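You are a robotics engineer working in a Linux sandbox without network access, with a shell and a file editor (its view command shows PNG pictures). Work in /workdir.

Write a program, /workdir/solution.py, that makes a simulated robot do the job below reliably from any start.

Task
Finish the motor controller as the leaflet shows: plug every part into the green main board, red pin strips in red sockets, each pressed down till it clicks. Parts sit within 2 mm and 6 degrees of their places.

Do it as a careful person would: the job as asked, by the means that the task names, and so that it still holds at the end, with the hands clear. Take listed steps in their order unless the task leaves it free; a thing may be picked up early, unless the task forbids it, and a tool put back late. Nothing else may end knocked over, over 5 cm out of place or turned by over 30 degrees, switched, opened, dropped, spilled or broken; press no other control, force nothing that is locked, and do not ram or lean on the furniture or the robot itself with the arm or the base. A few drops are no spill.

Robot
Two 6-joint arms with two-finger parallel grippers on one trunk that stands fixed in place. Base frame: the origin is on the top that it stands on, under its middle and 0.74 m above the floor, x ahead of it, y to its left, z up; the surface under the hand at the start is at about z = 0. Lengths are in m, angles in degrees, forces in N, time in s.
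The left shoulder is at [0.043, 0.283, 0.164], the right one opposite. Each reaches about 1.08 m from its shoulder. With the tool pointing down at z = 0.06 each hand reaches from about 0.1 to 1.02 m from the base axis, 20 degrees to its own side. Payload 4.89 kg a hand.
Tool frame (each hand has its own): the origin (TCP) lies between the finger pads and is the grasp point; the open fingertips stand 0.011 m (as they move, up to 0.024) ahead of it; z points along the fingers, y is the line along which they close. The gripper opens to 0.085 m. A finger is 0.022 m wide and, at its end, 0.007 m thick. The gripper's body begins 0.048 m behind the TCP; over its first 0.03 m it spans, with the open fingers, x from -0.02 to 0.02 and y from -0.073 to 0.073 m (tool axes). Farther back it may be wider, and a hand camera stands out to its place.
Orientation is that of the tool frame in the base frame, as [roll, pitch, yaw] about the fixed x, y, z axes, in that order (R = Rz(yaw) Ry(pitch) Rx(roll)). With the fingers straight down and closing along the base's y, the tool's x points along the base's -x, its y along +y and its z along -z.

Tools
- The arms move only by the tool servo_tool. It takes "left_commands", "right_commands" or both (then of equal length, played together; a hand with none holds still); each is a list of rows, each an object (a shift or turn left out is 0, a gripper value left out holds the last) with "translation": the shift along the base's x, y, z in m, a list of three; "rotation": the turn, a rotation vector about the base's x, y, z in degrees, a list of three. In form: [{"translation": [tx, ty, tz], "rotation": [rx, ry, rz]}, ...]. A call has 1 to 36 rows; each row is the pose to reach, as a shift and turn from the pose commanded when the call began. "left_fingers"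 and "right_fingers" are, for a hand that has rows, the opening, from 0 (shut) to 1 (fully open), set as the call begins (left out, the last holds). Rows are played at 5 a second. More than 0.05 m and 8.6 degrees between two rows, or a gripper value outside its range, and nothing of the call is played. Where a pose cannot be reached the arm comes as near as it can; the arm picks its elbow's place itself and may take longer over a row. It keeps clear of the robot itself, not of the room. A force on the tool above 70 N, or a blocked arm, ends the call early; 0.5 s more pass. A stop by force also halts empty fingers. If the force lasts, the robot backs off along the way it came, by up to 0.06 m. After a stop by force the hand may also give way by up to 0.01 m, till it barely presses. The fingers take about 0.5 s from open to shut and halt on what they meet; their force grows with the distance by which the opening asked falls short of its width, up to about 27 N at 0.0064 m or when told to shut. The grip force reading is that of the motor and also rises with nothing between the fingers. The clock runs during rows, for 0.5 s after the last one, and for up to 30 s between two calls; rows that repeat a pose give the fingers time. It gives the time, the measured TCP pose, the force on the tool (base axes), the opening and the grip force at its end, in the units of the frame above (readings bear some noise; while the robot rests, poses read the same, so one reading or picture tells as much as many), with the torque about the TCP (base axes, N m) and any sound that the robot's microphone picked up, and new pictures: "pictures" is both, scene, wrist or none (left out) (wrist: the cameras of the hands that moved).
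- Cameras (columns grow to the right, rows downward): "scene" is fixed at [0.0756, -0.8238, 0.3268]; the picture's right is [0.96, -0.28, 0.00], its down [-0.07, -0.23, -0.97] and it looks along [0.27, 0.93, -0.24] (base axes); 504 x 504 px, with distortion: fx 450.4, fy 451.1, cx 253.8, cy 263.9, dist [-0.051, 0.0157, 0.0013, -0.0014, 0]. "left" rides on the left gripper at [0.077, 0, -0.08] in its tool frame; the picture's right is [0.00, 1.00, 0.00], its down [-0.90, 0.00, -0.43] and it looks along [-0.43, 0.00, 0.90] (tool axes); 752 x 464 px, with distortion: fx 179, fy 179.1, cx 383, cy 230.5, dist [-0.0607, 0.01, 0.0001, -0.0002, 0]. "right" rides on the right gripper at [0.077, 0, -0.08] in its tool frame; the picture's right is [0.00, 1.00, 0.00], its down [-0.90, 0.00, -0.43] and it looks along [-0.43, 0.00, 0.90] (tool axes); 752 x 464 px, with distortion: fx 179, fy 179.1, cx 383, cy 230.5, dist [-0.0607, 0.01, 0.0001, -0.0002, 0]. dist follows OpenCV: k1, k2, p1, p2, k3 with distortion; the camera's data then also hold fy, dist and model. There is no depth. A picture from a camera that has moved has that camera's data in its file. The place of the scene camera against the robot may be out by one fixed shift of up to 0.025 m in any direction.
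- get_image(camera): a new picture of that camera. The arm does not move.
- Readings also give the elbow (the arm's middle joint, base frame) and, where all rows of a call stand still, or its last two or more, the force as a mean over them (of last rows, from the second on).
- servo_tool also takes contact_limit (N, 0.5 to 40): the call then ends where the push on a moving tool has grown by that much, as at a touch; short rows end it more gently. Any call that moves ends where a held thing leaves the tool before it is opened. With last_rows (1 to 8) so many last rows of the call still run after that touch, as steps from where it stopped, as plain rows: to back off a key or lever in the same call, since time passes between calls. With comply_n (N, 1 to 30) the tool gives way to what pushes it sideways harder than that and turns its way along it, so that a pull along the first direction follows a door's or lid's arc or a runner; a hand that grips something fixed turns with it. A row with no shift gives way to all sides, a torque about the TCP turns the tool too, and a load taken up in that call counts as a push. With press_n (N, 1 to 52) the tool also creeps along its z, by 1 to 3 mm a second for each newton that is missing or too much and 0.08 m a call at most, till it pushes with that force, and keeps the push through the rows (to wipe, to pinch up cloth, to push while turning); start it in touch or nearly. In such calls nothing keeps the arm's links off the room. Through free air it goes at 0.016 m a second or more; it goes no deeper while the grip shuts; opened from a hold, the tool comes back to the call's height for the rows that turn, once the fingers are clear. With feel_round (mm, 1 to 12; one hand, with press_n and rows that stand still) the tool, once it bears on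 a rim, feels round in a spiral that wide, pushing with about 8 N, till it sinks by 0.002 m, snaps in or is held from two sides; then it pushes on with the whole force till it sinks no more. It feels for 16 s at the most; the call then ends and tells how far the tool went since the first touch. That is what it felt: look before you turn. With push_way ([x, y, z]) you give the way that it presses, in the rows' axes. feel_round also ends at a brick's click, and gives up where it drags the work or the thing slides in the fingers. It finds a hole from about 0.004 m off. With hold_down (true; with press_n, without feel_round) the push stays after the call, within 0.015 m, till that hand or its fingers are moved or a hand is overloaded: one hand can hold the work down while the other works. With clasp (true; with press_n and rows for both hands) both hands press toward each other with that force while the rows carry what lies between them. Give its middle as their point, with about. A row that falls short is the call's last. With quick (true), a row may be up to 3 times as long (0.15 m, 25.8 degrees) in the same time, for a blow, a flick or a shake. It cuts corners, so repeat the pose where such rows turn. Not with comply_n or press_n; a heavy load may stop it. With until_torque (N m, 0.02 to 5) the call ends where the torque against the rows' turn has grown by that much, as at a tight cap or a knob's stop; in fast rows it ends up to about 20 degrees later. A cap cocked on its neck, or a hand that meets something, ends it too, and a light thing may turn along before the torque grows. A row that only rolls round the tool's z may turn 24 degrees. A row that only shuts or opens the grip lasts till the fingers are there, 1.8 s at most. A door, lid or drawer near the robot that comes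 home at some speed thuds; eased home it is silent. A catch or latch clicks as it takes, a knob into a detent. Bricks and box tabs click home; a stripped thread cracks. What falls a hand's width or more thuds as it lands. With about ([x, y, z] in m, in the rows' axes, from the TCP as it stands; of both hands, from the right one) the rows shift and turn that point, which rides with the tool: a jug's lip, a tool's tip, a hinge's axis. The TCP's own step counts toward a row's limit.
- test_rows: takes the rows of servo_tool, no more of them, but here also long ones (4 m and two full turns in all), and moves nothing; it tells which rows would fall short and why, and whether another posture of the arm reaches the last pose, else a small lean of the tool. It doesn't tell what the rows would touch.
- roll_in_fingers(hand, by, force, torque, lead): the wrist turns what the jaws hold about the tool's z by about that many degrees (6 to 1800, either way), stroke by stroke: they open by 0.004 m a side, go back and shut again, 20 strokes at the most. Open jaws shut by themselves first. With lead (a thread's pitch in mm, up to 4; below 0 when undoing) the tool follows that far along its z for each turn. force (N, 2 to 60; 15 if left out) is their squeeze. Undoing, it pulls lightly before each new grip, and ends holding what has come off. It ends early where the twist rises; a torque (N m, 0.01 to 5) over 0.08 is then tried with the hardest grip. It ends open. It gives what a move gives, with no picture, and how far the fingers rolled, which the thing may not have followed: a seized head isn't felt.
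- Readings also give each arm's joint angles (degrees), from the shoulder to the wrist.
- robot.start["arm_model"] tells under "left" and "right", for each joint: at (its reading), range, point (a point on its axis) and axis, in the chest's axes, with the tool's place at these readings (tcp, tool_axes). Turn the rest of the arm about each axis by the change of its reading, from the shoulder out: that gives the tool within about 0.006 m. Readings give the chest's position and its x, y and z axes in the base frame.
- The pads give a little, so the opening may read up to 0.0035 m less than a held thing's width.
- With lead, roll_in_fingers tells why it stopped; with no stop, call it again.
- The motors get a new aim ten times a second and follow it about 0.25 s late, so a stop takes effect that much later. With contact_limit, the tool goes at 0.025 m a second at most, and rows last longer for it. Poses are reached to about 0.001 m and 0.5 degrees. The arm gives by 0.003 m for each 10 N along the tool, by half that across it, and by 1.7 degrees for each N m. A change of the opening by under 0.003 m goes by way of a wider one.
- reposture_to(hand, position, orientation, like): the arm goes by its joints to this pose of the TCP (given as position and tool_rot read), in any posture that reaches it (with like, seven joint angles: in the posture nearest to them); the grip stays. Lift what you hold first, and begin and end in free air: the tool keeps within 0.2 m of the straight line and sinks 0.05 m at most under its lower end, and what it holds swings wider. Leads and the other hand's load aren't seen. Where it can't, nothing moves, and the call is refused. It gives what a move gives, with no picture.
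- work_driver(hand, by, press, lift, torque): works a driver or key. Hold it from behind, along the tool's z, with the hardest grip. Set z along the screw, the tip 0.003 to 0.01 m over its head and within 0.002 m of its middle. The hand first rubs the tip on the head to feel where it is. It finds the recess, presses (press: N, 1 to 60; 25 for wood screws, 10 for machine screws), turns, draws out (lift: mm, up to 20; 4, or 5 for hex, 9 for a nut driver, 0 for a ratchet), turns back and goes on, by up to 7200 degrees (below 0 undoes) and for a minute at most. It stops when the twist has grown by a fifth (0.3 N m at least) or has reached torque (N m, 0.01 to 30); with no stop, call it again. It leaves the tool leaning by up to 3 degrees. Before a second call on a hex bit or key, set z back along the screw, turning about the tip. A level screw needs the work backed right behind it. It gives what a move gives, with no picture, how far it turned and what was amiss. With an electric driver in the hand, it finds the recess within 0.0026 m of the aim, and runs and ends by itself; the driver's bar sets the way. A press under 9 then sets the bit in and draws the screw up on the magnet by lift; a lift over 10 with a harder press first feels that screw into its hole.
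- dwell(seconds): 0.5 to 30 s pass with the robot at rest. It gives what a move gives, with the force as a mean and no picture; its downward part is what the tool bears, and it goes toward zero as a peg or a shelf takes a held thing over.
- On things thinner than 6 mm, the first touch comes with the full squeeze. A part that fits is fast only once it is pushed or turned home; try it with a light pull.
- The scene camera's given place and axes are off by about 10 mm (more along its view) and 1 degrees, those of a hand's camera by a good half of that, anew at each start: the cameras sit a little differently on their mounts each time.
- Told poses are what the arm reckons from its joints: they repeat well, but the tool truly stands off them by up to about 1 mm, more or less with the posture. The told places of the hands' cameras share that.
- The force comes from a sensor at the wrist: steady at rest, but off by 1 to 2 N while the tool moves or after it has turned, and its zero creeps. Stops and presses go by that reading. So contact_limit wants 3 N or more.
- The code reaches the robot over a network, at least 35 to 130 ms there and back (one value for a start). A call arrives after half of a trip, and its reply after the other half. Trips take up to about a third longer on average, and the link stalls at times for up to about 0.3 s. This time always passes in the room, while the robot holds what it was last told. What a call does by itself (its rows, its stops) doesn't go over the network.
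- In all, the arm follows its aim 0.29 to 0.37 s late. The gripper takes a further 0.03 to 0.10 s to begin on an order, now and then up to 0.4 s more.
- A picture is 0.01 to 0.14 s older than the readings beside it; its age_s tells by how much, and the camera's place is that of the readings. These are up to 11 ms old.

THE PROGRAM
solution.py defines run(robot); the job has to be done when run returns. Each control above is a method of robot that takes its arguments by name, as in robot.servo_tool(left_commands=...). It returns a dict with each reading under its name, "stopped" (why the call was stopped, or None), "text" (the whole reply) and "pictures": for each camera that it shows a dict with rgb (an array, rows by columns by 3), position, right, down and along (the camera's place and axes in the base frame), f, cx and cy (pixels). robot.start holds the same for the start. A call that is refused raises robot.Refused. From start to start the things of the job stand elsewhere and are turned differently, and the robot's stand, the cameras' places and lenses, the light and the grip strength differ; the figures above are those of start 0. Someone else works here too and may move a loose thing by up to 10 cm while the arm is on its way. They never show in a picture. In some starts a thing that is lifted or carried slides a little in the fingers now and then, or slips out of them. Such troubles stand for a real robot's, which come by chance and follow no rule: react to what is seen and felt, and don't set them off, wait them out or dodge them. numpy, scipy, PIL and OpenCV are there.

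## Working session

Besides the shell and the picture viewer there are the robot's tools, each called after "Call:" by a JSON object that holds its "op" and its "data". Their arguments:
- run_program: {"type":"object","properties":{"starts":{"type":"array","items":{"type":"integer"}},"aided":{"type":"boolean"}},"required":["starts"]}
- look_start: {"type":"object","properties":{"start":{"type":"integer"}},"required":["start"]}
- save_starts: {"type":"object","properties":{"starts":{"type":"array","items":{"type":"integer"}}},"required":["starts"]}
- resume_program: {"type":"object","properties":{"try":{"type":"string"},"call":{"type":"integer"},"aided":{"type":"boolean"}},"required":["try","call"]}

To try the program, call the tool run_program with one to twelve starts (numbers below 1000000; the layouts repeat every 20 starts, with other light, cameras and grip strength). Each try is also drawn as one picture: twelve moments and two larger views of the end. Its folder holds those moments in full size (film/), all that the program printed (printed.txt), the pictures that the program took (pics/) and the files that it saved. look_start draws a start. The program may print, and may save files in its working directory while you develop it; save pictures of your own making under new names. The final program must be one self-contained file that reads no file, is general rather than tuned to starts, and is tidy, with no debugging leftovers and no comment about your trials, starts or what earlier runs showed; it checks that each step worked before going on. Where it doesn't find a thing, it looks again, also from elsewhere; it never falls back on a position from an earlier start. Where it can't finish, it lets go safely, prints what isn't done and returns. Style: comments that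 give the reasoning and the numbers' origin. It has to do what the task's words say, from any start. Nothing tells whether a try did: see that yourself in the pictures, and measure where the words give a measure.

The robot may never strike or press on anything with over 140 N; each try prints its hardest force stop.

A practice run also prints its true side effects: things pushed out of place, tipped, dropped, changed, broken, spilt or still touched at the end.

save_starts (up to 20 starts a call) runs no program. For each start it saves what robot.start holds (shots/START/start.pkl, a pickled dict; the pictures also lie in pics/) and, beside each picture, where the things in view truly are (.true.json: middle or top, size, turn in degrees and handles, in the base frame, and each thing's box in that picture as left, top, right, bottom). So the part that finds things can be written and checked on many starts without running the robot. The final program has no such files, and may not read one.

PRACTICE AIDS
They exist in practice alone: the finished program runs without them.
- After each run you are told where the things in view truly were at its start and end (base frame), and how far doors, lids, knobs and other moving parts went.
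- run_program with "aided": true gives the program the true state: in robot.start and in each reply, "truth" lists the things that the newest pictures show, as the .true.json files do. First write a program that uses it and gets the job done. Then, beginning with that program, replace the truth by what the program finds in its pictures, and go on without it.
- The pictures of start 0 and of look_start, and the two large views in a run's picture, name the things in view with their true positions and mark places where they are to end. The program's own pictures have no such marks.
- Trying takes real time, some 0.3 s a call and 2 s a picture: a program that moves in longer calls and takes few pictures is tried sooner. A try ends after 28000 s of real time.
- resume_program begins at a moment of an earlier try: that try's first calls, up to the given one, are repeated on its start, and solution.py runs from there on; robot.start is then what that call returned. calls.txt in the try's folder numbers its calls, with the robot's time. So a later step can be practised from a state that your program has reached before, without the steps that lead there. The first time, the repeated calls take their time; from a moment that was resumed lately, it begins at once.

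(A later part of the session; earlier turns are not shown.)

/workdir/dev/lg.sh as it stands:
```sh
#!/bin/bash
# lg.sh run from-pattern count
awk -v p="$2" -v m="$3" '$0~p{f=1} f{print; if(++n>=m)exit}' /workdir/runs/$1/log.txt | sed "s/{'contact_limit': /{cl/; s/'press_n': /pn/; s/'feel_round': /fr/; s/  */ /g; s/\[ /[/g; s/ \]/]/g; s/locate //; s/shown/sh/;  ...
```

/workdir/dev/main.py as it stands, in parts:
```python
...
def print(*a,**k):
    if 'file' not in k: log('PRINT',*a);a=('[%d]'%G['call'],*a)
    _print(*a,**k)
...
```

```bash
cd /workdir; cat src/45_grasps.py src/50_bench.py src/55_planner.py
```

```text
# ------------------------------------------------------------------ grasps

ROOMY = 8.0              # mm; more clearance than this is worth no more
HANDOVER = 0.8           # what a change of hands takes off a plan's score
PAD_HALF = 11            # half a finger's width
PLAY = 4.0               # mm between each open finger and a part that is to be taken
LET_GO = 2.0             # the same for a part that has been put down


class Boxes:
    """The solids of some things as turned boxes, without pins and prints."""

    def __init__(self, things):
        rows = [(apply(T, (low + high) / 2), T[:3, :3].T, (high - low) / 2)
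                for shape, T in things for _, low, high, _ in shape.solids if (high - low).min() > 1]
        self.centres, self.axes, self.halves = map(np.array, zip(*rows)) if rows else [np.zeros((0, 3))] * 3

    def clearance(self, shape, T, offsets=np.zeros((1, 3))):
        """The gap (by separating axes) between these boxes and the shape at T, for each offset in T's axes."""
        centres, halves = apply(T, (shape.low + shape.high) / 2), (shape.high - shape.low) / 2
        slack = np.linalg.norm(offsets, axis=1).max() + ROOMY
        i, j = np.nonzero(np.linalg.norm(centres[:, None] - self.centres, axis=-1) - slack
                          < np.add.outer(np.linalg.norm(halves, axis=1), np.linalg.norm(self.halves, axis=1)))
        if not len(i):
            return np.full(len(offsets), ROOMY)
        theirs = self.axes[j] @ T[:3, :3]
        own = np.broadcast_to(np.eye(3), theirs.shape)
        axes = np.hstack([own, theirs, np.cross(own[:, :, None], theirs[:, None]).reshape(-1, 9, 3) + 1e-9])
        axes /= np.linalg.norm(axes, axis=-1, keepdims=True)
        extent = np.abs(axes) @ halves[i, :, None] + np.abs(axes @ theirs.transpose(0, 2, 1)) @ self.halves[j, :, None]
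        between = axes @ ((centres[i] - self.centres[j]) @ T[:3, :3])[..., None]
        near = (np.abs(between) - extent).max((1, 2)) < slack
        return (np.abs(between[near] + axes[near] @ offsets.T) - extent[near]).max(1).min(0, initial=ROOMY)


def room_score(gap):
    """Scores add up like logarithms of chances. Hands are placed to about a mm, so gaps count from there."""
    return np.where(gap > 0.3, -1.5 * np.exp(-np.abs(gap) / 0.8) + 0.03 * (gap - ROOMY), -np.inf)


@dataclass(eq=False)
class Grasp:
    """All grips on one handle with one attitude of the hand, which differ by an offset in the tool's axes."""
    frame: np.ndarray        # the tool in the part's frame
    width: float
    offsets: np.ndarray
    scores: np.ndarray

    def gaps(self, boxes, part, play):
        """The room that the boxes leave to each grip on the part at that pose."""
        return boxes.clearance(hand_shape(self.width, play), part @ self.frame, self.offsets)


def grasp_on(kind, number, yaw, pitch):
    _, low, high, is_round = kind.handles[number]
    axis = 1 if is_round else 1 - yaw // 90 % 2
    size = high - low
    frame = shift(*(low + high) / 2) @ turn(z=yaw) @ turn(y=pitch) @ DOWN @ shift(z=-tip_depth(size[axis]))

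    # A grip is the better the more of the handle's face the pads cover, less their last 2.5 mm, which ride over an edge.
    face = np.array([4 if is_round else size[1 - axis], 0, size[2]])
    points = apply(inv(turn(y=pitch) @ DOWN), np.insert(grid(row(12, 1), row(12, 1)), 1, 0, axis=1) * face / 12)
    depth = points[:, 2].max()
    offsets = np.insert(grid(row(25, 1.5), np.arange(3 - depth, depth + 4, 0.5)), 1, 0, axis=1)
    side, tip = PAD_HALF - np.abs(points[:, 0] - offsets[:, :1]), offsets[:, 2:] - points[:, 2]
    covered = np.clip(np.minimum(side, tip - 2), 0, 1).mean(1)
    share = covered * max(1, face[0] * face[2] / 110)
    offsets, share = offsets[share > 0.06], share[share > 0.06]
    scores = np.log(np.minimum(share, 1)) - 0.3 * (offsets[:, 0] / PAD_HALF) ** 2 - 0.01 * offsets[:, 2]
    scores += 0.3 * np.minimum(apply(frame, offsets + (0, 0, tip_depth(size[axis])))[:, 2] + 1, 0) * (abs(pitch) < 50)
    grasp = Grasp(frame, size[axis], offsets, scores - kind.unease[axis])
    if number:               # the fingers have to stay clear of the wider handles
        grasp.scores += room_score(grasp.gaps(Boxes([(Shape(kind.handles[:number]), pose())]), pose(), PLAY) - 1.5)
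    elif len(kind.handles) > 1:      # by the narrower one it is pushed home without the fingers meeting the socket
        grasp.scores -= 0.9
    return grasp


@cache
def grasps_of(kind):
    return [grasp_on(kind, number, yaw, pitch) for number, handle in enumerate(kind.handles)
            for yaw in range(0, 360, 30 if handle[3] else 90) for pitch in range(-180, 180, 15)]


@dataclass
class Choice:
    """A grasp for one arm with a score for each of its offsets."""
    arm: Arm
    grasp: Grasp
    scores: np.ndarray
    taker: object = None     # the choice to which the part is then handed

    @property
    def score(self):
        return self.scores.max()

    @property
    def tool(self):
        """The best grip's tool pose in the part's frame."""
        return self.grasp.frame @ shift(*self.grasp.offsets[self.scores.argmax()])


def best(choices):
    return max((choice for choice in choices if np.isfinite(choice.score)), key=lambda choice: choice.score, default=None)


def tilt(T):
    """The tool's angle from straight down."""
    return 180 - lean(T)


def spread_score(giver, taker):
    """Hands meet best at right angles: closer, the wrists are in each other's way; wider, they near the table."""
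    angle = lean(inv(giver) @ taker)
    return -((angle - 90) / 40) ** 2 if 70 < angle < 112 else -np.inf


def with_taker(give, take):
    """The giver's choice, scored with the best grip that each of its offsets leaves to the taker."""
    a, b = (np.flatnonzero(choice.scores > choice.score - 1.6) for choice in (give, take))
    a, b = a[::len(a) // 90 + 1], b[::len(b) // 90 + 1]
    taker = Boxes([(hand_shape(take.grasp.width, PLAY), pose())])
    relative = inv(take.grasp.frame) @ give.grasp.frame
    offsets = give.grasp.offsets[a, None] - take.grasp.offsets[b] @ relative[:3, :3]
    gaps = taker.clearance(hand_shape(give.grasp.width, LET_GO), relative, offsets.reshape(-1, 3))
    pairs = np.full((len(give.scores), len(take.scores)), -np.inf)
    pairs[np.ix_(a, b)] = room_score(gaps.reshape(len(a), -1) - 0.5)
    pairs += give.scores[:, None] + take.scores + spread_score(give.grasp.frame, take.grasp.frame) - HANDOVER
    return Choice(give.arm, give.grasp, pairs.max(1), Choice(take.arm, take.grasp, pairs.max(0), take.taker))


# ------------------------------------------------------------------ the bench

SLIM = 25                # an opening with which the fingers hide little
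KEEP_OUT = Shape(block("plate", 170, (0, 250), grid(60, row(2, 840))), block("plate", 140, (0, 700)))


class Bench:
    """What is known of the things on the table, the ways between them, and the looking that keeps it true."""

    def __init__(self, rig):
        self.rig, self.board, self.album = rig, Board(), Album()
        self.mat = self.leaflet = None
        self.walls = Boxes([(KEEP_OUT, pose())])
        self.lumps, self.hints, self.duds = [], [], []
        self.surveys = 0

    def things(self, but=None):
        return [(TABLE, self.mat), (MAT, self.mat), (LEAFLET, self.leaflet), (TRUNK, pose()),
                (self.board.shape(), self.board.pose), *((lump.kind.shape, lump.pose) for lump in self.lumps if lump is not but)]

    # ---- ways

    def allows(self, arm, T):
        """Whether the arm reaches the pose, clear of the trunk, the other arm's shoulder and the leaflet."""
        shoulder = self.rig.other(arm).shoulder
        return (arm.reaches(T) and min(span(apply(T, (0, 0, z)), shoulder) for z in (0, -WRIST)) > 280
                and self.walls.clearance(hand_shape(30), T)[0] > 3)

    def travel(self, arm, goal, opening=None, alone=True):
        """Up, across and down to a pose; with alone, the other arm first gets out of the way."""
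        if alone:
            self.park(self.rig.other(arm))
        start, end = arm.raised(arm.aim), arm.raised(goal)
        hubs = [tool_down(x, y * arm.sign, z) for x, y, z in ((400, 200, 110), (420, 100, 250))]
        for via in ([], *([placed(T, hub[:3, 3]) for T in (start, end)] for hub in hubs), hubs[1:]):
            across = [arm.raised(T) for T in arm.path([start, *via, end])]
            if all(self.allows(arm, T) for T in across[1:]):
                return self.rig.go(arm, start, *across, goal, opening=opening)
        raise Trouble("there is no free way for the arm")

    def park(self, arm):
        if apart(arm.aim, arm.rest)[0] > 5:
            self.travel(arm, arm.rest, alone=False)

    def vantage(self, arm, x, y, z):
        """The nearest pose, ahead of this place or behind it, in which the hand may point down."""
        for dx in sorted(range(-90, 300, 15), key=abs):
            if self.allows(arm, tool_down(x + dx, y, z)):
                return tool_down(x + dx, y, z)
        raise Trouble("there is no place to look from")

    # ---- looking

    def look_with_both(self, x, y, z, between):
        arms = self.rig.arms
        self.rig.move({arm: [self.vantage(arm, x, y + arm.sign * between / 2, z)] for arm in arms}, SLIM)
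        return [self.rig.look(arm) for arm in arms]

    def tour(self, mat):
        """Eight views that cover the mat and the table round it, from other places each time."""
        dx, dy, z = ((0, 0, 140), (-40, 60, 160), (20, -60, 190))[self.surveys % 3]
        self.surveys += 1
        return [view for x, y in ((170, 110), (-60, 110), (-60, -110), (170, -110))
                for view in self.look_with_both(mat[0, 3] + x + dx, mat[1, 3] + y + dy, z, 440)]

    def calibrate(self, arm, board):
        """Learns a camera's mount from the board, seen with the hand turned and leaning; returns the board's pose."""
        sightings = []
        for yaw, roll, aside in ((-110, 0, 0), (-60, 22, 50), (-20, 0, -70), (20, -22, 50), (70, 0, 0)):
            T = arm.raised(shift(*board[:3, 3]) @ turn(x=roll * arm.sign) @ turn(z=yaw * arm.sign) @ tool_down(45, aside, 60))
            if self.allows(arm, T):
                self.travel(arm, T)
                view = self.rig.look(arm)
                seen = self.board.fit(view, self.board.search([view]))
                sightings += [] if seen is None else [(view, seen)]
        if len(sightings) < 3:
            raise Trouble("the main board wasn't found")
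        return calibrate(arm.camera, sightings)

    def learn(self, attempt):
        """Finds board, mat and leaflet. The first look is from high up, as the leaflet's place isn't known yet."""
        views = self.look_with_both(450 - 40 * attempt, 0, 250, 560 - 80 * attempt)
        board = self.board.search(views)
        for arm in self.rig.arms:
            self.board.pose = board = self.calibrate(arm, board)
            self.park(arm)
        views = self.tour(search_mat(views))
        self.mat = find_mat(views)
        if self.mat is None:
            raise Trouble("the mat wasn't found")
        self.leaflet = find_leaflet(views, self.mat)
        self.walls = Boxes([(KEEP_OUT, pose()), (LEAFLET, self.leaflet)])
        for arm in self.rig.arms:
            balance_colours(arm.camera, views, self.things())
        self.take_stock(views)

    def in_front(self, place):
        """Whether a place on the table is not one that the leaflet hides."""
        _, across, ahead = apply(inv(self.leaflet), place)
        return ahead > 0 or abs(across) > LEAFLET.size[1] / 2

    def take_stock(self, views):
        self.lumps = []
        things = self.things()
        self.hints = self.album.hints((Sight(view, things) for view in views), self.in_front)

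    def survey(self):
        """Forgets the loose parts and looks at the whole table anew."""
        for arm in self.rig.arms:
            self.park(arm)
        views = self.tour(self.mat)
        self.follow_board(views)
        self.take_stock(views)

    def follow_board(self, views):
        """The board lies loose: finds it where it was, or else wherever it has got to."""
        for lost in (False, True):
            guess = self.board.search(views) if lost else self.board.pose
            found = self.board.fit(min(views, key=lambda view: span(view.pose[:3, 3], guess[:3, 3])), guess)
            if found is not None:
                self.board.pose = found
                return
        raise Trouble("the main board isn't in sight")

    def examine(self, place):
        """Looks closely, from two sides, at what lies at a place and near enough to be in the fingers' way."""
        def near(other):
            return span(other, place) < 55 and self.in_front(other)

        self.hints = [hint for hint in self.hints if span(hint.place, place) > 12]
        arm = self.rig.arms[int(place[1] < 0)]
        views = []
        for dy in (55, -55):
            self.travel(arm, self.vantage(arm, place[0] + 15 + 25 * (self.surveys % 2), place[1] + dy * arm.sign, 92), SLIM)
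            views.append(self.rig.look(arm))
        self.lumps = [lump for lump in self.lumps if not near(lump.place)]
        sights = [Sight(view, self.things()) for view in views]
        hints = self.album.hints(sights, near)
        for hint in sorted(hints, key=lambda hint: span(hint.place, place) > 20)[:4]:
            if not self.explained(hint.place) and (span(hint.place, place) < 20 or hint.odds.max() > 0.25):
                lump = self.album.identify(sights, hint.place, self.things())
                if lump and not self.explained(lump.place):
                    self.lumps.append(lump)
        self.hints = [hint for hint in self.hints if not self.explained(hint.place)]
        if not self.explained(place):
            self.duds.append(place)

    def explained(self, place):
        """Whether a known part, loose or seated, is at the place."""
        parts = self.lumps + [Lump(site.kind, self.board.seat(site)) for site in self.board.sites if site.filled]
        return any(span(place, part.place) < part.kind.shape.size.max() / 2 + 1 for part in parts)

    def find(self, kind):
        """A loose part of this kind: the likeliest places first, then from new views and with more patience."""
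        for patience in (4, 6, 10, 0):
            for _ in range(patience + 1):
                known = [lump for lump in self.lumps if lump.kind is kind]
                if known:
                    return known[0]
                if self.hints and _ < patience:
                    self.examine(max(self.hints, key=lambda hint: hint.promise(kind) * 0.05 ** sum(
                        span(hint.place, dud) < 12 for dud in self.duds)).place)
            if patience:
                self.survey()
        raise Trouble("it is nowhere to be seen")

    def clear_places(self):
        """Places on the mat between the arms, those with the most room round them first."""
        boxes = Boxes([(holder, self.mat) for holder in HOLDERS] + self.things()[4:])
        places = apply(self.mat, np.insert(grid(row(21, 25), row(10, 25)), 2, MAT_TOP, axis=1))
        outside = np.abs(np.einsum("bij,pbj->pbi", boxes.axes, (places[:, None] - boxes.centres) * (1, 1, 0))) - boxes.halves
        room = np.linalg.norm(np.maximum(outside, 0), axis=2).min(1)
        return places[np.argsort(np.linalg.norm(places - (380, 0, 0), axis=1) / 5 - np.minimum(room, 50))]


# ------------------------------------------------------------------ planning

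HOVER = 30               # how far before a grip the hand takes its last look
MAX_TILT = 52            # beyond this the forearm nears the table


class Planner:
    """Chooses the grips, with a change of hands or two if need be, that bring a part to one socket."""

    def __init__(self, bench, site):
        self.bench, self.site = bench, site
        self.tried = Counter()

    def all_choices(self):
        return [Choice(arm, grasp, grasp.scores - 0.4 * self.tried[arm, grasp])
                for arm in self.bench.rig.arms for grasp in grasps_of(self.site.kind)]

    def judged(self, choices, part, things, play, care):
        """The choices that suit the part at this pose, rescored; care is how much an upright hand matters."""
        (table, mat), (mat_shape, _), *others = things
        ground = Boxes([(Shape(table.solids, mat_shape.solids[:1]), mat)])
        around = Boxes([(Shape(mat_shape.solids[1:]), mat), *others])
        for choice in choices:
            arm, grasp = choice.arm, choice.grasp
            if tilt(part @ grasp.frame) > MAX_TILT:
                continue
            # The fingertips may touch the ground; a flat fuse is caught in no other way.
            room = room_score(grasp.gaps(around, part, play)) + np.where(grasp.gaps(ground, part, play) > -0.6, 0, -np.inf)
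            choice = Choice(arm, grasp, choice.scores + room)
            T = part @ choice.tool
            if np.isfinite(choice.score) and self.bench.allows(arm, T) and self.bench.allows(arm, T @ shift(z=-HOVER)):
                grazing = max(0, tilt(T @ turn(y=-36)) - 45)       # the camera sees the fingertips 36 degrees off the tool's z
                abroad = max(0, -arm.sign * T[1, 3] - 50)
                choice.scores -= care * ((tilt(T) / 45) ** 2 + (grazing / 25) ** 2) + (abroad / 250) ** 2
                yield choice

    def at_socket(self, choices, short=3):
        """The choices with which the part goes into its socket but for so many mm, which a push can make up."""
        kind, board = self.site.kind, self.bench.board
        if kind.hides_yaw and not kind.reversible:       # the pads mustn't cover the side that tells its yaw
            choices = [choice for choice in choices if abs(choice.grasp.frame[0, 1]) > 0.9]
        seat = board.seat(self.site) @ shift(z=short)
        choices = list(self.judged(choices, seat, self.bench.things(self.lump), LET_GO, 0.9))
        for choice in choices:                           # from over its middle the camera sees most of the board
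            choice.scores -= span(apply(seat @ choice.tool, CAMERA), board.pose[:3, 3]) / 400
        return choices

    @staticmethod
    def handed(givers, takers):
        """Each giver with the best of the few most promising takers that it can meet."""
        takers = sorted(takers, key=lambda choice: -choice.score)
        for give in givers:
            fitting = (take for take in takers
                       if take.arm is not give.arm and spread_score(give.grasp.frame, take.grasp.frame) > -1)
            if choice := best(with_taker(give, take) for take in itertools.islice(fitting, 6)):
                yield choice

    def plan(self, choices):
        """The best of these ways to hold the part, with the changes of hands that follow it."""
        plans = self.at_socket(choices, 3 if self.lump else 4.5)
        choices = sorted(choices, key=lambda choice: -choice.score)[:14]
        takers = None
        for enough in (1.3, 5):      # one more change of hands is weighed only if the plans so far lose more than this
            if not choices or plans and best(plans).score > choices[0].score - enough:
                break
            takers = self.at_socket(self.all_choices()) if takers is None else list(self.handed(self.all_choices(), takers))
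            plans += self.handed(choices, takers)
        return best(plans)

    def for_lump(self, lump):
        self.lump = lump
        picks = list(self.judged(self.all_choices(), lump.pose, self.bench.things(lump), PLAY, 0.5))
        return self.plan(picks) or best(picks)       # at worst it is only carried to where there is more room

    def for_load(self, arm):
        """What to do with the part in this hand; a reversible one is reckoned the way round that suits best."""
        load, self.lump = arm.load, None
        poses = [load.pose, load.pose @ turn(z=180)][:1 + load.kind.reversible]
        choice = self.plan([Choice(arm, Grasp(inv(T), load.width, np.zeros((1, 3)), np.zeros(1)), np.zeros(1)) for T in poses])
        if not choice:
            raise Trouble("it can't be brought to its socket as it is held")
        load.pose = inv(choice.tool)
        return choice

    def meeting(self, tools):
        """A pose of the part in which the two hands stand in a V, low over a clear place of the mat."""
        left, right = (tools[arm][:3, 2] for arm in self.bench.rig.arms)
        y, z = (v / np.linalg.norm(v) for v in (right - left, -right - left))
        upright = pose(axes=[np.cross(y, z), y, z]) @ shift(*-self.site.kind.shape.middle)
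        for place, yaw in itertools.product(self.bench.clear_places()[:60], (0, 20, -20)):
            part = shift(*place) @ turn(z=yaw) @ upright
            part = shift(z=max((arm.raised(part @ tool) - part @ tool)[2, 3] for arm, tool in tools.items())) @ part
            if all(self.bench.allows(arm, part @ tool @ shift(z=-back)) for arm, tool in tools.items() for back in (0, 100)):
                return part
        raise Trouble("there is no place for the hands to meet")
```

```bash
cd /workdir; cat dev/lib.py; cat dev/ed.py; dev/lg.sh 016_start18 "FILL red" 75 160
```

```text
import os;os.environ['OPENBLAS_NUM_THREADS']='1'
import glob,pickle,time,sys
for _f in sorted(glob.glob('/workdir/src/*.py')): exec(compile(open(_f).read(),_f,'exec'))
np.set_printoptions(precision=2,suppress=True,linewidth=170)
def save(n,im): cv2.imwrite(n,np.ascontiguousarray(np.clip(im,0,255).astype(np.uint8)[...,::-1]))
def untint(t): return t@np.linalg.inv(TINT).T
def tile(ims,n,s=150):
    ims=[cv2.resize(np.clip(i,0,255).astype(np.uint8),None,fx=s/max(i.shape[:2]),fy=s/max(i.shape[:2]),interpolation=cv2.INTER_CUBIC) for i in ims]
    out=np.zeros((s*((len(ims)+n-1)//n),s*n,3),np.uint8)
    for k,i in enumerate(ims): out[k//n*s:k//n*s+i.shape[0],k%n*s:k%n*s+i.shape[1]]=i
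    return out
def tcp(o,h): return pose(np.array(o[h+'_position'])*1e3,Rotation.from_euler('xyz',o[h+'_tool_rot'],degrees=True).as_matrix())
def moved(s,x,y,z=0): return Shape([(p,l+[x,y,z],h+[x,y,z],r) for p,l,h,r in s.solids])
def tune(make,x,groups,its=3,d=.25,spread=(2,2,2,3,3,3),sig=1.):
    """groups: list of [patches,pose]; joint GN over shape numbers and poses by finite differences"""
    names=list(x);v=np.array([x[k] for k in names],float);v0=v.copy()
    def sh(v): return make(**dict(zip(names,v)))
    def res(P,s,T):
        r=[]
        for p in P: p.shape=s;p.compare(T,0,.02);r.append(((p.seen-p.model)*p.usable[...,None]).reshape(-1,3))
        return np.vstack(r)
    for it in range(its):
        H=np.eye(len(v))*(NOISE/sig)**2;g=H@(v0-v);s0=sh(v);S=[(sh(v+e*d),sh(v-e*d)) for e in np.eye(len(v))]
        for G in groups:
            P=G[0]
            for p in P:p.shape=s0
            G[1]=T=refine(P,G[1],spread,firm=.02).pose;r=res(P,s0,T);w=np.repeat((1+(r*r).sum(1)/OUTLIER**2)**-.5,3)
            J=np.array([(res(P,b,T)-res(P,a,T)).ravel()/2/d for a,b in S]+[(res(P,s0,nudged(T,-e))-res(P,s0,nudged(T,e))).ravel()/2/e.max() for e in np.diag([.25]*3+[1]*3)])
            A=(J*w)@J.T;b=(J*w)@r.ravel();n=len(v);A[n:,n:]+=np.diag(NOISE**2/np.square(spread));K=A[:n,n:]@np.linalg.inv(A[n:,n:])
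            H+=A[:n,:n]-K@A[n:,:n];g+=b[:n]-K@b[n:]
        v=v+np.clip(np.linalg.solve(H,g),-1,1)
    for G in groups: res(G[0],sh(v),G[1])
    return {k:round(float(a),2) for k,a in zip(names,v)}
def mkview(o,h,cam): return View(o['pictures'][h],cam,[(hand_shape(o[k+'_opening']*1e3),tcp(o,k)) for k in ('left','right')])
def load7(s):
    o=pickle.load(open(f'/workdir/runs/007_start{s}/out.pkl','rb'));c=pickle.load(open(f'/workdir/dev/cal_007_start{s}.pkl','rb'))
    cams={h:Camera(c[h][0]) for h in c};o['cams']=cams;o['board']=c['left'][1]
    o['S']=[mkview(r,h,cams[h]) for r in o['survey'] for h in cams]
    o['things']=list({(t['name'],tuple(t['centre'])):t for r in o['survey'] for t in r['truth']}.values())
    return o
def recs(run,tag=None,call=None):
    f=open(f'/workdir/runs/{run}/rec.pkl','rb')
    calls=[l for l in open(f'/workdir/runs/{run}/calls.txt') if 'servo_tool' in l or 'get_image' in l]
    pics=dict(zip([i+1 for i,l in enumerate(calls) if 'get_image' in l],sorted(glob.glob(f'/workdir/runs/{run}/pics/*.png'),key=lambda p:int(p.split('/')[-1].split('_')[0]))[3:]))
    def fat(x):
        if isinstance(x,tuple) and x and isinstance(x[0],str):
            if x[0]=='view':
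                v=View.__new__(View);v.__dict__.update(x[2]);v.camera=Camera(x[3],x[4]);v.hands=[tuple(h) for h in fat(x[5])];v.number=x[1]
                v.rgb=cv2.imread(pics[x[1]])[...,::-1].copy();return v
            if x[0]=='shape': return Shape(list(zip(*x[1:])))
            return [k for k in KINDS if k.name==x[1]][0]
        return [fat(y) for y in x] if isinstance(x,list) else x
    while True:
        try: t,c,a,truth=pickle.load(f)
        except (EOFError,pickle.UnpicklingError): return
        if tag in (None,t) and (call is None or c in np.atleast_1d(call)): yield c,fat(a),truth
def crop(v,p,r=40):
    u,w=v.pixels(np.array(p,float)).astype(int);return v.rgb[max(0,w-r):w+r,max(0,u-r):u+r]
def pair(p,T,soften=0): p.compare(T,soften,.3);return [untint(p.seen),untint(p.model)*(.6+.4*p.usable[...,None])]
def edit(p,*pairs):
    import glob
    p=glob.glob('/workdir/src/%s*'%p)[0] if p[0].isdigit() else p
    s=open(p).read()
    for a,b in pairs:
        if isinstance(a,tuple):
            i=s.index(a[0]);j=s.index(a[1],i+1) if a[1] else len(s);s=s[:i]+b+s[j:]
        else:
            assert s.count(a)==1,(p,a,s.count(a));s=s.replace(a,b)
    open(p,'w').write(s)
[204 395] FILL red blade fuse (-58, -42)
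[209 409] identify [461.9 -419.2 16.] red blade fuse like 0.90 [463.3 -424.5 9.9] h-176.4 l86.6 TRUE d[-1.1 0.3 -0.1] y-176 t86
[209 409] for_lump Rx19/90[-0. -1.5 -2.7] > Ly4/30[5.6 -0. 8.6] (-5.4)
[211 415] pick like 0.03 [0.4 0.6 0.] [0. 0. -1.1] TRUE d[-1.1 0.3 -0.1] y-176 t86 h-176 l87
[211 415] PRINT red blade fuse: it no longer lies where it was
[226 431] board [236.9 -145.6 33.7] h132.0 l0.8
[226 431] stock 24 mat [326.3 -119.9 -0.] h-89.7 l0.0 leaf [518. -98. 0.] h-1.0 l60.0
[231 444] identify [462.6 -418.9 16.] red blade fuse like 0.88 [463.4 -424.5 9.9] h-176.7 l86.6 TRUE d[-1.2 0.2 -0.1] y-176 t86
[231 444] for_lump Rx19/90[-0. -1.5 -2.8] > Ly4/30[5.6 -0. 8.6] (-5.4)
[233 450] pick like 0.05 [-0.2 0. 0.] [-0.1 -0. -0.4] TRUE d[-1.2 0.2 -0.1] y-176 t86 h-177 l87
[233 450] PRINT red blade fuse: it no longer lies where it was
[248 466] board [237.9 -145.1 33.7] h131.9 l0.2
[248 466] stock 24 mat [326.3 -119.9 -0.] h-89.7 l0.0 leaf [518. -98. 0.] h-1.0 l60.0
[253 476] identify [462. -419.6 16.] red blade fuse like 0.90 [463.3 -424.6 9.9] h-176.8 l86.6 TRUE d[-1.2 0.3 -0.1] y-176 t86
[253 476] for_lump Rx19/90[-0. -1.5 -2.7] > Ly4/30[5.6 -0. 8.6] (-5.8)
[255 482] pick like 0.06 [0.3 0.6 0.] [-0. 0. -1.3] TRUE d[-1.2 0.3 -0.1] y-176 t86 h-177 l87
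[255 482] PRINT red blade fuse: it no longer lies where it was
[270 498] board [237.8 -145.3 33.8] h131.9 l0.3
[270 498] stock 13 mat [326.3 -119.9 -0.] h-89.7 l0.0 leaf [518. -98. 0.] h-1.0 l60.0
[275 509] identify [462.4 -419. 16.] red blade fuse like 0.88 [463.4 -424.5 9.9] h-176.9 l86.6 TRUE d[-1.2 0.2 -0.1] y-176 t86
[275 509] for_lump Rx19/90[-0. -1.5 -2.8] > Ly4/30[5.6 -0. 8.6] (-5.8)
[277 514] pick like 0.09 [-0.2 -0.2 0.] [-0. -0. -0.8] TRUE d[-1.2 0.2 -0.1] y-176 t86 h-177 l87
[277 514] PRINT red blade fuse: it no longer lies where it was
[292 530] board [236.9 -145.5 33.7] h132.0 l0.8
[292 530] stock 25 mat [326.3 -119.9 -0.] h-89.7 l0.0 leaf [518. -98. 0.] h-1.0 l60.0
[297 542] identify [462. -416.1 16.] red blade fuse like 0.89 [463.2 -424.5 9.9] h-176.9 l86.6 TRUE d[-1. 0.3 -0.1] y-176 t86
[297 542] for_lump Rx19/75[0. 0.1 -6.1] > Ly4/30[5.6 -0. 8.6] (-5.9)
[299 548] pick like 0.72 [0.4 -0.1 0.] [-0. -0. -0.] TRUE d[-1. 0.3 -0.1] y-176 t86 h-177 l87
[300 550] r {cl5} [464.4 -425.7 34.2] F [-0.5, 0.0, 0.7] op 26.5 
[301 552] r [464.6 -425.8 34.5] F [1.4, -0.6, 1.3] op 18.7 
[303 553] check_load like 0.60 [-0. -0.6 -1.1] [0.2 1.8 -0.3] TRUE d[-0.9 0.6 -1.4] y-176 t87 h-177 l87
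[303 553] for_load Rx19/75[0. 1.1 -6.1] > Ly4/30[5.6 -0. 8.6] (-3.0)
[307 561] hand_over like 0.80 [0.3 0.4 -1.1] [0.1 -0.7 0.] TRUE d[-0.2 1.2 -1.] y-155 t45 h-155 l44
[308 564] l {cl5} [355.4 -5.5 107.9] F [0.5, -0.3, -0.4] op 12.0 
[309 565] l [355.4 -5.5 108.] F [0.4, 0.0, -0.3] op 5.2 
[313 573] check_load like 0.60 [-0. 0.2 -0.1] [0.1 0.4 0.] TRUE d[1. -0. -0.1] y-155 t44 h-155 l44
[313 573] for_load Ly5/30[5.9 -0. 8.5] (-0.8)
[315 576] board [237. -145.1 33.8] h132.0 l0.5
[315 576] check_load like -1.38 [0. 0.1 0.8] [0.1 4. -0.] TRUE d[0.9 0.4 0.4] y132 t2 h132 l1
[317 579] board [237.4 -145.4 33.9] h132.0 l0.4
[317 579] check_load like -2.01 [-0. -0.3 -1.7] [-0.1 7.3 0.] TRUE d[0.7 -0.6 0.] y132 t1 h132 l0
[318 581] l {cl4} [308.4 -162.5 67.7] F [0.4, -0.1, 0.2] op 5.2 ['TOUCH']
[319 589] l {pn12, fr2.5} [307.8 -163. 63.1] F [1.9, 1.3, 0.3] op 5.7 ['the left tool went since the first touch: [-0.001, -0.0003, -0.0033]', 'heard: snap', 'i
[322 592] board [237. -145.2 33.6] h132.0 l0.5
[322 592] plug like 0.59 [1.7 0.3 0.] [-0.1 0.1 0.9] TRUE d[0.8 0.7 0.7] y132 t9 h132 l0
[322 592] FILL yellow blade fuse (-16, -42)
[327 602] identify [474.9 -125.5 16.] yellow blade fuse like 0.86 [478.5 -129.6 9.9] h29.7 l86.6 TRUE d[-0.9 0.8 -0.1] y-151 t86
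[327 602] for_lump Rx19/45[-0. -4.9 0.6] (-5.0)
[329 607] pick like 0.73 [1.2 -2. 0.] [-0.2 -0.1 -0.2] TRUE d[-0.9 0.8 -0.1] y-151 t86 h30 l87
[330 610] r {cl5} [471.6 -117.4 33.6] F [-0.7, -1.2, 2.4] op 26.8 
[331 611] r [471.6 -116.8 34.2] F [0.3, 1.2, 2.3] op 18.7 
[333 612] check_load like 0.46 [-0. 0.1 -0.8] [0.2 -1.6 -0.4] TRUE d[2.1 -0.3 -2.4] y-151 t86 h30 l87
[333 612] for_load Rx19/45[-0. -6.1 1.] (-1.1)
[335 617] board [237.6 -145. 34.1] h132.0 l0.5
[335 617] check_load like 0.74 [-0. -0.3 0.3] [0.3 0.3 -0.7] TRUE d[1.7 0.4 -2.4] y-47 t1 h132 l1
[337 619] board [237.5 -145.1 33.8] h131.9 l0.5
[337 619] check_load like 0.64 [-0. -0.1 0.6] [0.4 0.5 -0.7] TRUE d[2.3 0.3 -1.7] y-47 t1 h132 l1
[338 622] r {cl4} [296.4 -113.7 53.4] F [0.0, -0.2, -0.2] op 18.7 ['TOUCH']
[339 624] r {pn30} [296.5 -113.2 49.7] F [-4.0, -3.1, 28.5] op 18.7 ['heard: snap']
[343 628] board [237.4 -145.4 33.8] h132.0 l0.5
[343 628] plug like 0.77 [-0.3 0.3 0.] [0.3 0.2 1.1] TRUE d[0.4 0.1 0.6] y-47 t1 h132 l1
[343 628] FILL buzzer (17, -42)
[351 639] identify [424.9 -109.4 16.] buzzer like 0.90 [420.4 -113.2 14.] h-55.5 l0.0 TRUE d[-1.4 0.2 0.5] y-48 t0
[351 639] for_lump Rx14/0[2.3 -3.9 1.2] (-0.3)
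[353 646] pick like 0.95 [-0.4 0.2 0.] [-0. 0. 0.2] TRUE d[-1.4 0.2 0.5] y-48 t0 h-56 l0
[354 648] r {cl5} [418.2 -116.6 40.1] F [0.0, 0.1, 0.0] op 22.1 
[355 649] r [418.2 -116.6 40.3] F [-0.3, 0.1, 0.3] op 14.0 
[357 651] check_load like -0.46 [-0. 0.1 -0.6] [0. 2.2 0.] TRUE d[-0.1 -0.6 -0.3] y-48 t0 h-55 l0
[357 651] for_load Rx14/0[2. -3.5 1.8] (-0.2)
[359 658] l [362.6 100.2 111.4] F [3.7, -4.1, -0.8] op 0.0 
[367 665] yaw 8
[367 665] for_load Rx14/0[1.5 -3.7 1.8] (-0.5)
[370 674] board [237.9 -144.6 33.7] h132.0 l0.6
[370 674] check_load like -0.32 [0. -1.2 -0.7] [-0.3 9.5 -0.1] TRUE d[0.6 0.7 0.5] y132 t0 h132 l0
[372 677] board [238.1 -144.6 33.8] h132.0 l0.6
```

```bash
cd /workdir; dev/lg.sh 016_start4 "FILL relay" 50 200
```

```text
[185 331] FILL relay (60, -5)
[202 362] identify [429.7 -231.1 16.] relay like 0.75 [426.2 -235. 14.] h15.0 l0.0 TRUE d[-1.2 -0. 0.5] y15 t0
[202 362] for_lump Rx23/0[0. 0. 15.] (-0.2)
[204 368] pick like 0.71 [0.1 -0.3 0.] [0.1 0. 0.4] TRUE d[-1.2 -0. 0.5] y15 t0 h15 l0
[205 370] r {cl5} [426.5 -235.4 53.3] F [0.1, 0.3, 0.4] op 30.9 
[206 372] r [426.5 -235.4 53.2] F [0.3, 0.4, 0.6] op 23.1 
[208 373] check_load like 0.61 [0. 0.8 0.2] [0.3 1.4 -0.2] TRUE d[0.3 0.1 -0.2] y16 t0 h16 l0
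[208 373] for_load Rx23/0[-0. -0.2 15.1] (-0.2)
[210 381] board [334.3 72.2 33.2] h-90.8 l0.2
[210 381] check_load like 0.72 [0. -0.2 1.8] [0.2 2.2 -0.2] TRUE d[0.7 -0. 0.1] y-90 t0 h-91 l1
[212 383] board [334.3 72.3 33.2] h-90.8 l0.2
[212 383] check_load like 0.52 [0. -0.3 2.2] [-0.1 3.4 -0.] TRUE d[1.2 -0.1 0.2] y-90 t1 h-91 l1
[213 386] r {cl4} [328.9 12.2 78.1] F [-0.2, -1.0, 0.7] op 23.1 ['TOUCH']
[214 388] r {pn30} [329.4 13.1 77.9] F [-5.4, -4.8, 29.9] op 23.1 
[218 392] board [334.6 72.3 33.3] h-90.9 l0.1
[218 392] plug like -0.74 [0.6 -1.9 -0.] [0.1 0. 0.6] TRUE d[0.6 -16.7 -7.8] y-92 t98 h-91 l0
[218 392] PRINT relay: it doesn't stand in its socket
[233 410] board [334.5 72.5 33.2] h-91.1 l0.4
[233 410] stock 21 mat [330.4 72.8 -0.] h-90.6 l0.0 leaf [524. 76. 0.] h0.0 l60.0
[242 427] identify [312.5 4.6 16.] relay like 0.23 REJECTED
[242 427] identify [302.9 22.1 16.] relay like 0.08 REJECTED
[242 427] identify [295.3 70.1 16.] buzzer like -0.70 REJECTED
[242 427] identify [294.5 57. 16.] buzzer like -0.55 REJECTED
[246 446] identify [316.5 8.9 16.] relay like 0.32 REJECTED
[246 446] identify [294.4 41.6 16.] buzzer like -0.72 REJECTED
[246 446] identify [283.6 15.1 16.] buzzer like -0.23 REJECTED
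[263 476] board [334.7 72.4 33.9] h-90.9 l1.0
[263 476] stock 19 mat [330.4 72.8 -0.] h-90.6 l0.0 leaf [524. 76. 0.] h0.0 l60.0
[268 488] identify [313.4 8.8 16.] relay like 0.23 REJECTED
[268 488] identify [315.2 24.7 16.] relay like 0.23 REJECTED
[268 488] identify [285.6 6.9 16.] buzzer like -0.17 REJECTED
[273 508] identify [316.2 4.9 16.] relay like 0.18 REJECTED
[273 508] identify [310.3 24.9 16.] relay like -0.06 REJECTED
[273 508] identify [285.3 49.4 16.] buzzer like -0.29 REJECTED
[273 508] identify [285.9 33.1 16.] buzzer like -0.51 REJECTED
[277 524] identify [577.6 294.3 16.] buzzer like 0.00 REJECTED
[281 530] identify [269.7 104.2 16.] radio module like 0.09 REJECTED
[285 536] identify [268.7 44.4 16.] radio module like 0.17 REJECTED
[290 548] identify [317.6 -241.3 16.] terminal block like -8.56 REJECTED
[303 563] board [334.4 72.3 33.1] h-90.8 l0.1
[303 563] stock 33 mat [330.4 72.8 -0.] h-90.6 l0.0 leaf [524. 76. 0.] h0.0 l60.0
[305 573] r [602.7 -231.4 111.5] F [-2.3, -0.4, 3.1] op 24.8 ['stops so far: 1, the hardest at 70 N', 'the force on the tool passed its limit at 70 N (the readings are from after the stop)']
[305 573] PRINT relay: the arm was stopped: the force on the tool passed its limit at 70 N (the readings are from after the stop); the commanded pose is now the measured one
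[306 575] r [602.6 -231.6 111.6] F [2.2, -2.3, 0.8] op 28.9 ['stops so far: 1, the hardest at 70 N']
[307 576] r [603.7 -231.8 141.6] F [2.9, -1.5, 0.0] op 28.9 ['stops so far: 1, the hardest at 70 N']
[308 580] r [480.7 -380.8 439.4] F [2.9, -0.8, 0.3] op 28.9 ['stops so far: 1, the hardest at 70 N']
[309 582] l [520.2 343.5 190.7] F [3.5, 4.9, 5.6] op 24.8 ['stops so far: 1, the hardest at 70 N']
[309 582] r [520.2 -96.9 190.9] F [2.9, -1.3, 1.1] op 24.8 ['stops so far: 1, the hardest at 70 N']
[312 585] l [290.1 342.6 190.1] F [3.7, 4.6, 5.1] op 24.8 ['stops so far: 1, the hardest at 70 N']
[312 585] r [290.2 -97.3 190.2] F [3.0, -1.5, 0.4] op 24.8 ['stops so far: 1, the hardest at 70 N']
```

```bash
cd /workdir; ls runs/016_start4 runs/016_start4/film; grep -n "" runs/016_start4/calls.txt | sed -n '302,308p' | cut -c1-400; dev/lg.sh 016_start4 "^.32[0-9]" 100 120 | grep -v "stops so far: 1, the hardest at 70 N'.$" | head -30
```

```text
runs/016_start4:
calls.txt
film
film.png
log.txt
pics
printed.txt
rec.pkl
solution.py

runs/016_start4/film:
00_0s.png
01_45s.png
02_94s.png
03_167s.png
04_242s.png
05_356s.png
06_522s.png
07_739s.png
08_973s.png
09_1201s.png
10_1407s.png
11_1612s.png
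302:302 563.1 s get_image
303:303 563.2 s get_image
304:304 571.3 s servo_tool
305:305 573.2 s servo_tool
306:306 574.7 s servo_tool
307:307 576.2 s servo_tool
308:308 580.0 s servo_tool
[320 589] board [334.4 72.5 33.2] h-91.1 l0.5
[320 589] stock 25 mat [330.4 72.8 -0.] h-90.6 l0.0 leaf [524. 76. 0.] h0.0 l60.0
[333 613] identify [315.5 6.3 16.] relay like 0.23 REJECTED
[333 613] identify [284.5 35.4 16.] buzzer like -0.44 REJECTED
[333 613] identify [283.4 18.8 16.] buzzer like -0.71 REJECTED
[350 640] board [334.7 72.5 33.8] h-90.8 l0.9
[350 640] stock 25 mat [330.4 72.8 -0.] h-90.6 l0.0 leaf [524. 76. 0.] h0.0 l60.0
[354 651] r [696.7 -219.9 92.5] F [2.9, -1.1, 0.7] op 24.8 ['stops so far: 2, the hardest at 70 N', 'the force on the to
[354 651] PRINT relay: the arm was stopped: the force on the tool passed its limit at 70 N (the readings are from after 
[355 653] r [696.9 -219.4 92.3] F [3.0, -1.1, 0.6] op 28.9 ['stops so far: 2, the hardest at 70 N']
[356 654] r [697. -219.1 122.6] F [2.2, -1.5, 0.3] op 28.9 ['stops so far: 2, the hardest at 70 N']
[357 657] r [480.2 -378.9 440.1] F [2.8, -1.5, 0.3] op 28.9 ['stops so far: 2, the hardest at 70 N']
[358 660] l [459.8 462.3 160.4] F [3.3, 4.7, 5.5] op 24.8 ['stops so far: 2, the hardest at 70 N']
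[358 660] r [460.1 22.7 159.5] F [2.7, -1.2, 0.5] op 24.8 ['stops so far: 2, the hardest at 70 N']
[361 662] l [305.3 461.8 159.5] F [3.7, 4.6, 4.8] op 24.8 ['stops so far: 2, the hardest at 70 N']
[361 662] r [230.2 22.8 160.1] F [3.4, -1.3, 0.3] op 24.8 ['stops so far: 2, the hardest at 70 N']
[364 664] l [229.2 242.9 160.5] F [3.3, 5.2, 5.3] op 24.8 ['stops so far: 2, the hardest at 70 N']
[364 664] r [230.2 -196.9 159.5] F [3.0, -1.2, 0.8] op 24.8 ['stops so far: 2, the hardest at 70 N']
[367 667] l [460.7 243. 159.5] F [3.7, 4.6, 4.9] op 24.8 ['stops so far: 2, the hardest at 70 N']
[367 667] r [460.4 -197.3 159.8] F [2.8, -1.4, 0.5] op 24.8 ['stops so far: 2, the hardest at 70 N']
[369 667] board [334.5 72.5 33.1] h-90.8 l0.2
[369 667] stock 39 mat [330.4 72.8 -0.] h-90.6 l0.0 leaf [524. 76. 0.] h0.0 l60.0
[370 674] l [480.9 380.2 439.7] F [3.4, 4.4, 5.4] op 24.8 ['stops so far: 2, the hardest at 70 N']
[371 677] r [317.2 -64. 91.8] F [3.2, -1.2, 0.5] op 24.8 ['stops so far: 2, the hardest at 70 N']
[373 679] r [316.3 45.2 92.] F [2.8, -1.9, 0.3] op 24.8 ['stops so far: 2, the hardest at 70 N']
[374 679] identify [317.2 24.4 16.] relay like 0.33 REJECTED
[374 679] identify [280. -3.8 16.] buzzer like -0.10 REJECTED
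[374 679] identify [317.7 10.9 16.] relay like 0.22 REJECTED
[375 691] r [480.1 -379.6 440.1] F [2.7, -1.3, 0.1] op 24.8 ['stops so far: 2, the hardest at 70 N']
[376 695] l [320.6 88.3 91.6] F [3.5, 5.3, 5.4] op 24.8 ['stops so far: 2, the hardest at 70 N']
```

```bash
cd /workdir; ls shots/4 shots/4/pics; python3 -c "
import json,glob
for f in sorted(glob.glob('shots/4/pics/*.true.json'))[:3]:
    d=json.load(open(f))
    print(f)
    for t in (d if isinstance(d,list) else d.get('things',d)):
        if not any(k in t['name'] for k in ('fuse','driver','relay','buzzer','radio','processor','terminal')): print({k:v for k,v in t.items() if k!='box'})
" | cut -c1-250
```

```text
shots/4:
pics
start.pkl

shots/4/pics:
000_left.json
000_left.png
000_left.true.json
000_right.json
000_right.png
000_right.true.json
000_scene.json
000_scene.png
000_scene.true.json
shots/4/pics/000_left.true.json
{'name': 'green main board', 'centre': [0.334, 0.072, 0.021], 'size': [0.2, 0.144, 0.025], 'yaw': -91.0, 'tilt': 0, 'foot_top_z': [0.008, 0.033]}
{'name': 'motor controller leaflet', 'centre': [0.62, 0.08, 0.133], 'size': [0.42, 0.193, 0.265], 'yaw': -90.0, 'tilt': 0, 'foot_top_z': [0.0, 0.265]}
{'name': 'grey work mat', 'centre': [0.329, 0.072, 0.013], 'size': [0.68, 0.34, 0.026], 'yaw': -91.0, 'tilt': 0, 'foot_top_z': [0.0, 0.027]}
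shots/4/pics/000_right.true.json
{'name': 'green main board', 'centre': [0.334, 0.072, 0.021], 'size': [0.2, 0.144, 0.025], 'yaw': -91.0, 'tilt': 0, 'foot_top_z': [0.008, 0.033]}
{'name': 'motor controller leaflet', 'centre': [0.62, 0.08, 0.133], 'size': [0.42, 0.193, 0.265], 'yaw': -90.0, 'tilt': 0, 'foot_top_z': [0.0, 0.265]}
{'name': 'grey work mat', 'centre': [0.329, 0.072, 0.013], 'size': [0.68, 0.34, 0.026], 'yaw': -91.0, 'tilt': 0, 'foot_top_z': [0.0, 0.027]}
shots/4/pics/000_scene.true.json
{'name': 'green main board', 'centre': [0.334, 0.072, 0.021], 'size': [0.2, 0.144, 0.025], 'yaw': -91.0, 'tilt': 0, 'foot_top_z': [0.008, 0.033]}
{'name': 'motor controller leaflet', 'centre': [0.62, 0.08, 0.133], 'size': [0.42, 0.193, 0.265], 'yaw': -90.0, 'tilt': 0, 'foot_top_z': [0.0, 0.265]}
{'name': 'grey work mat', 'centre': [0.329, 0.072, 0.013], 'size': [0.68, 0.34, 0.026], 'yaw': -91.0, 'tilt': 0, 'foot_top_z': [0.0, 0.027]}
```

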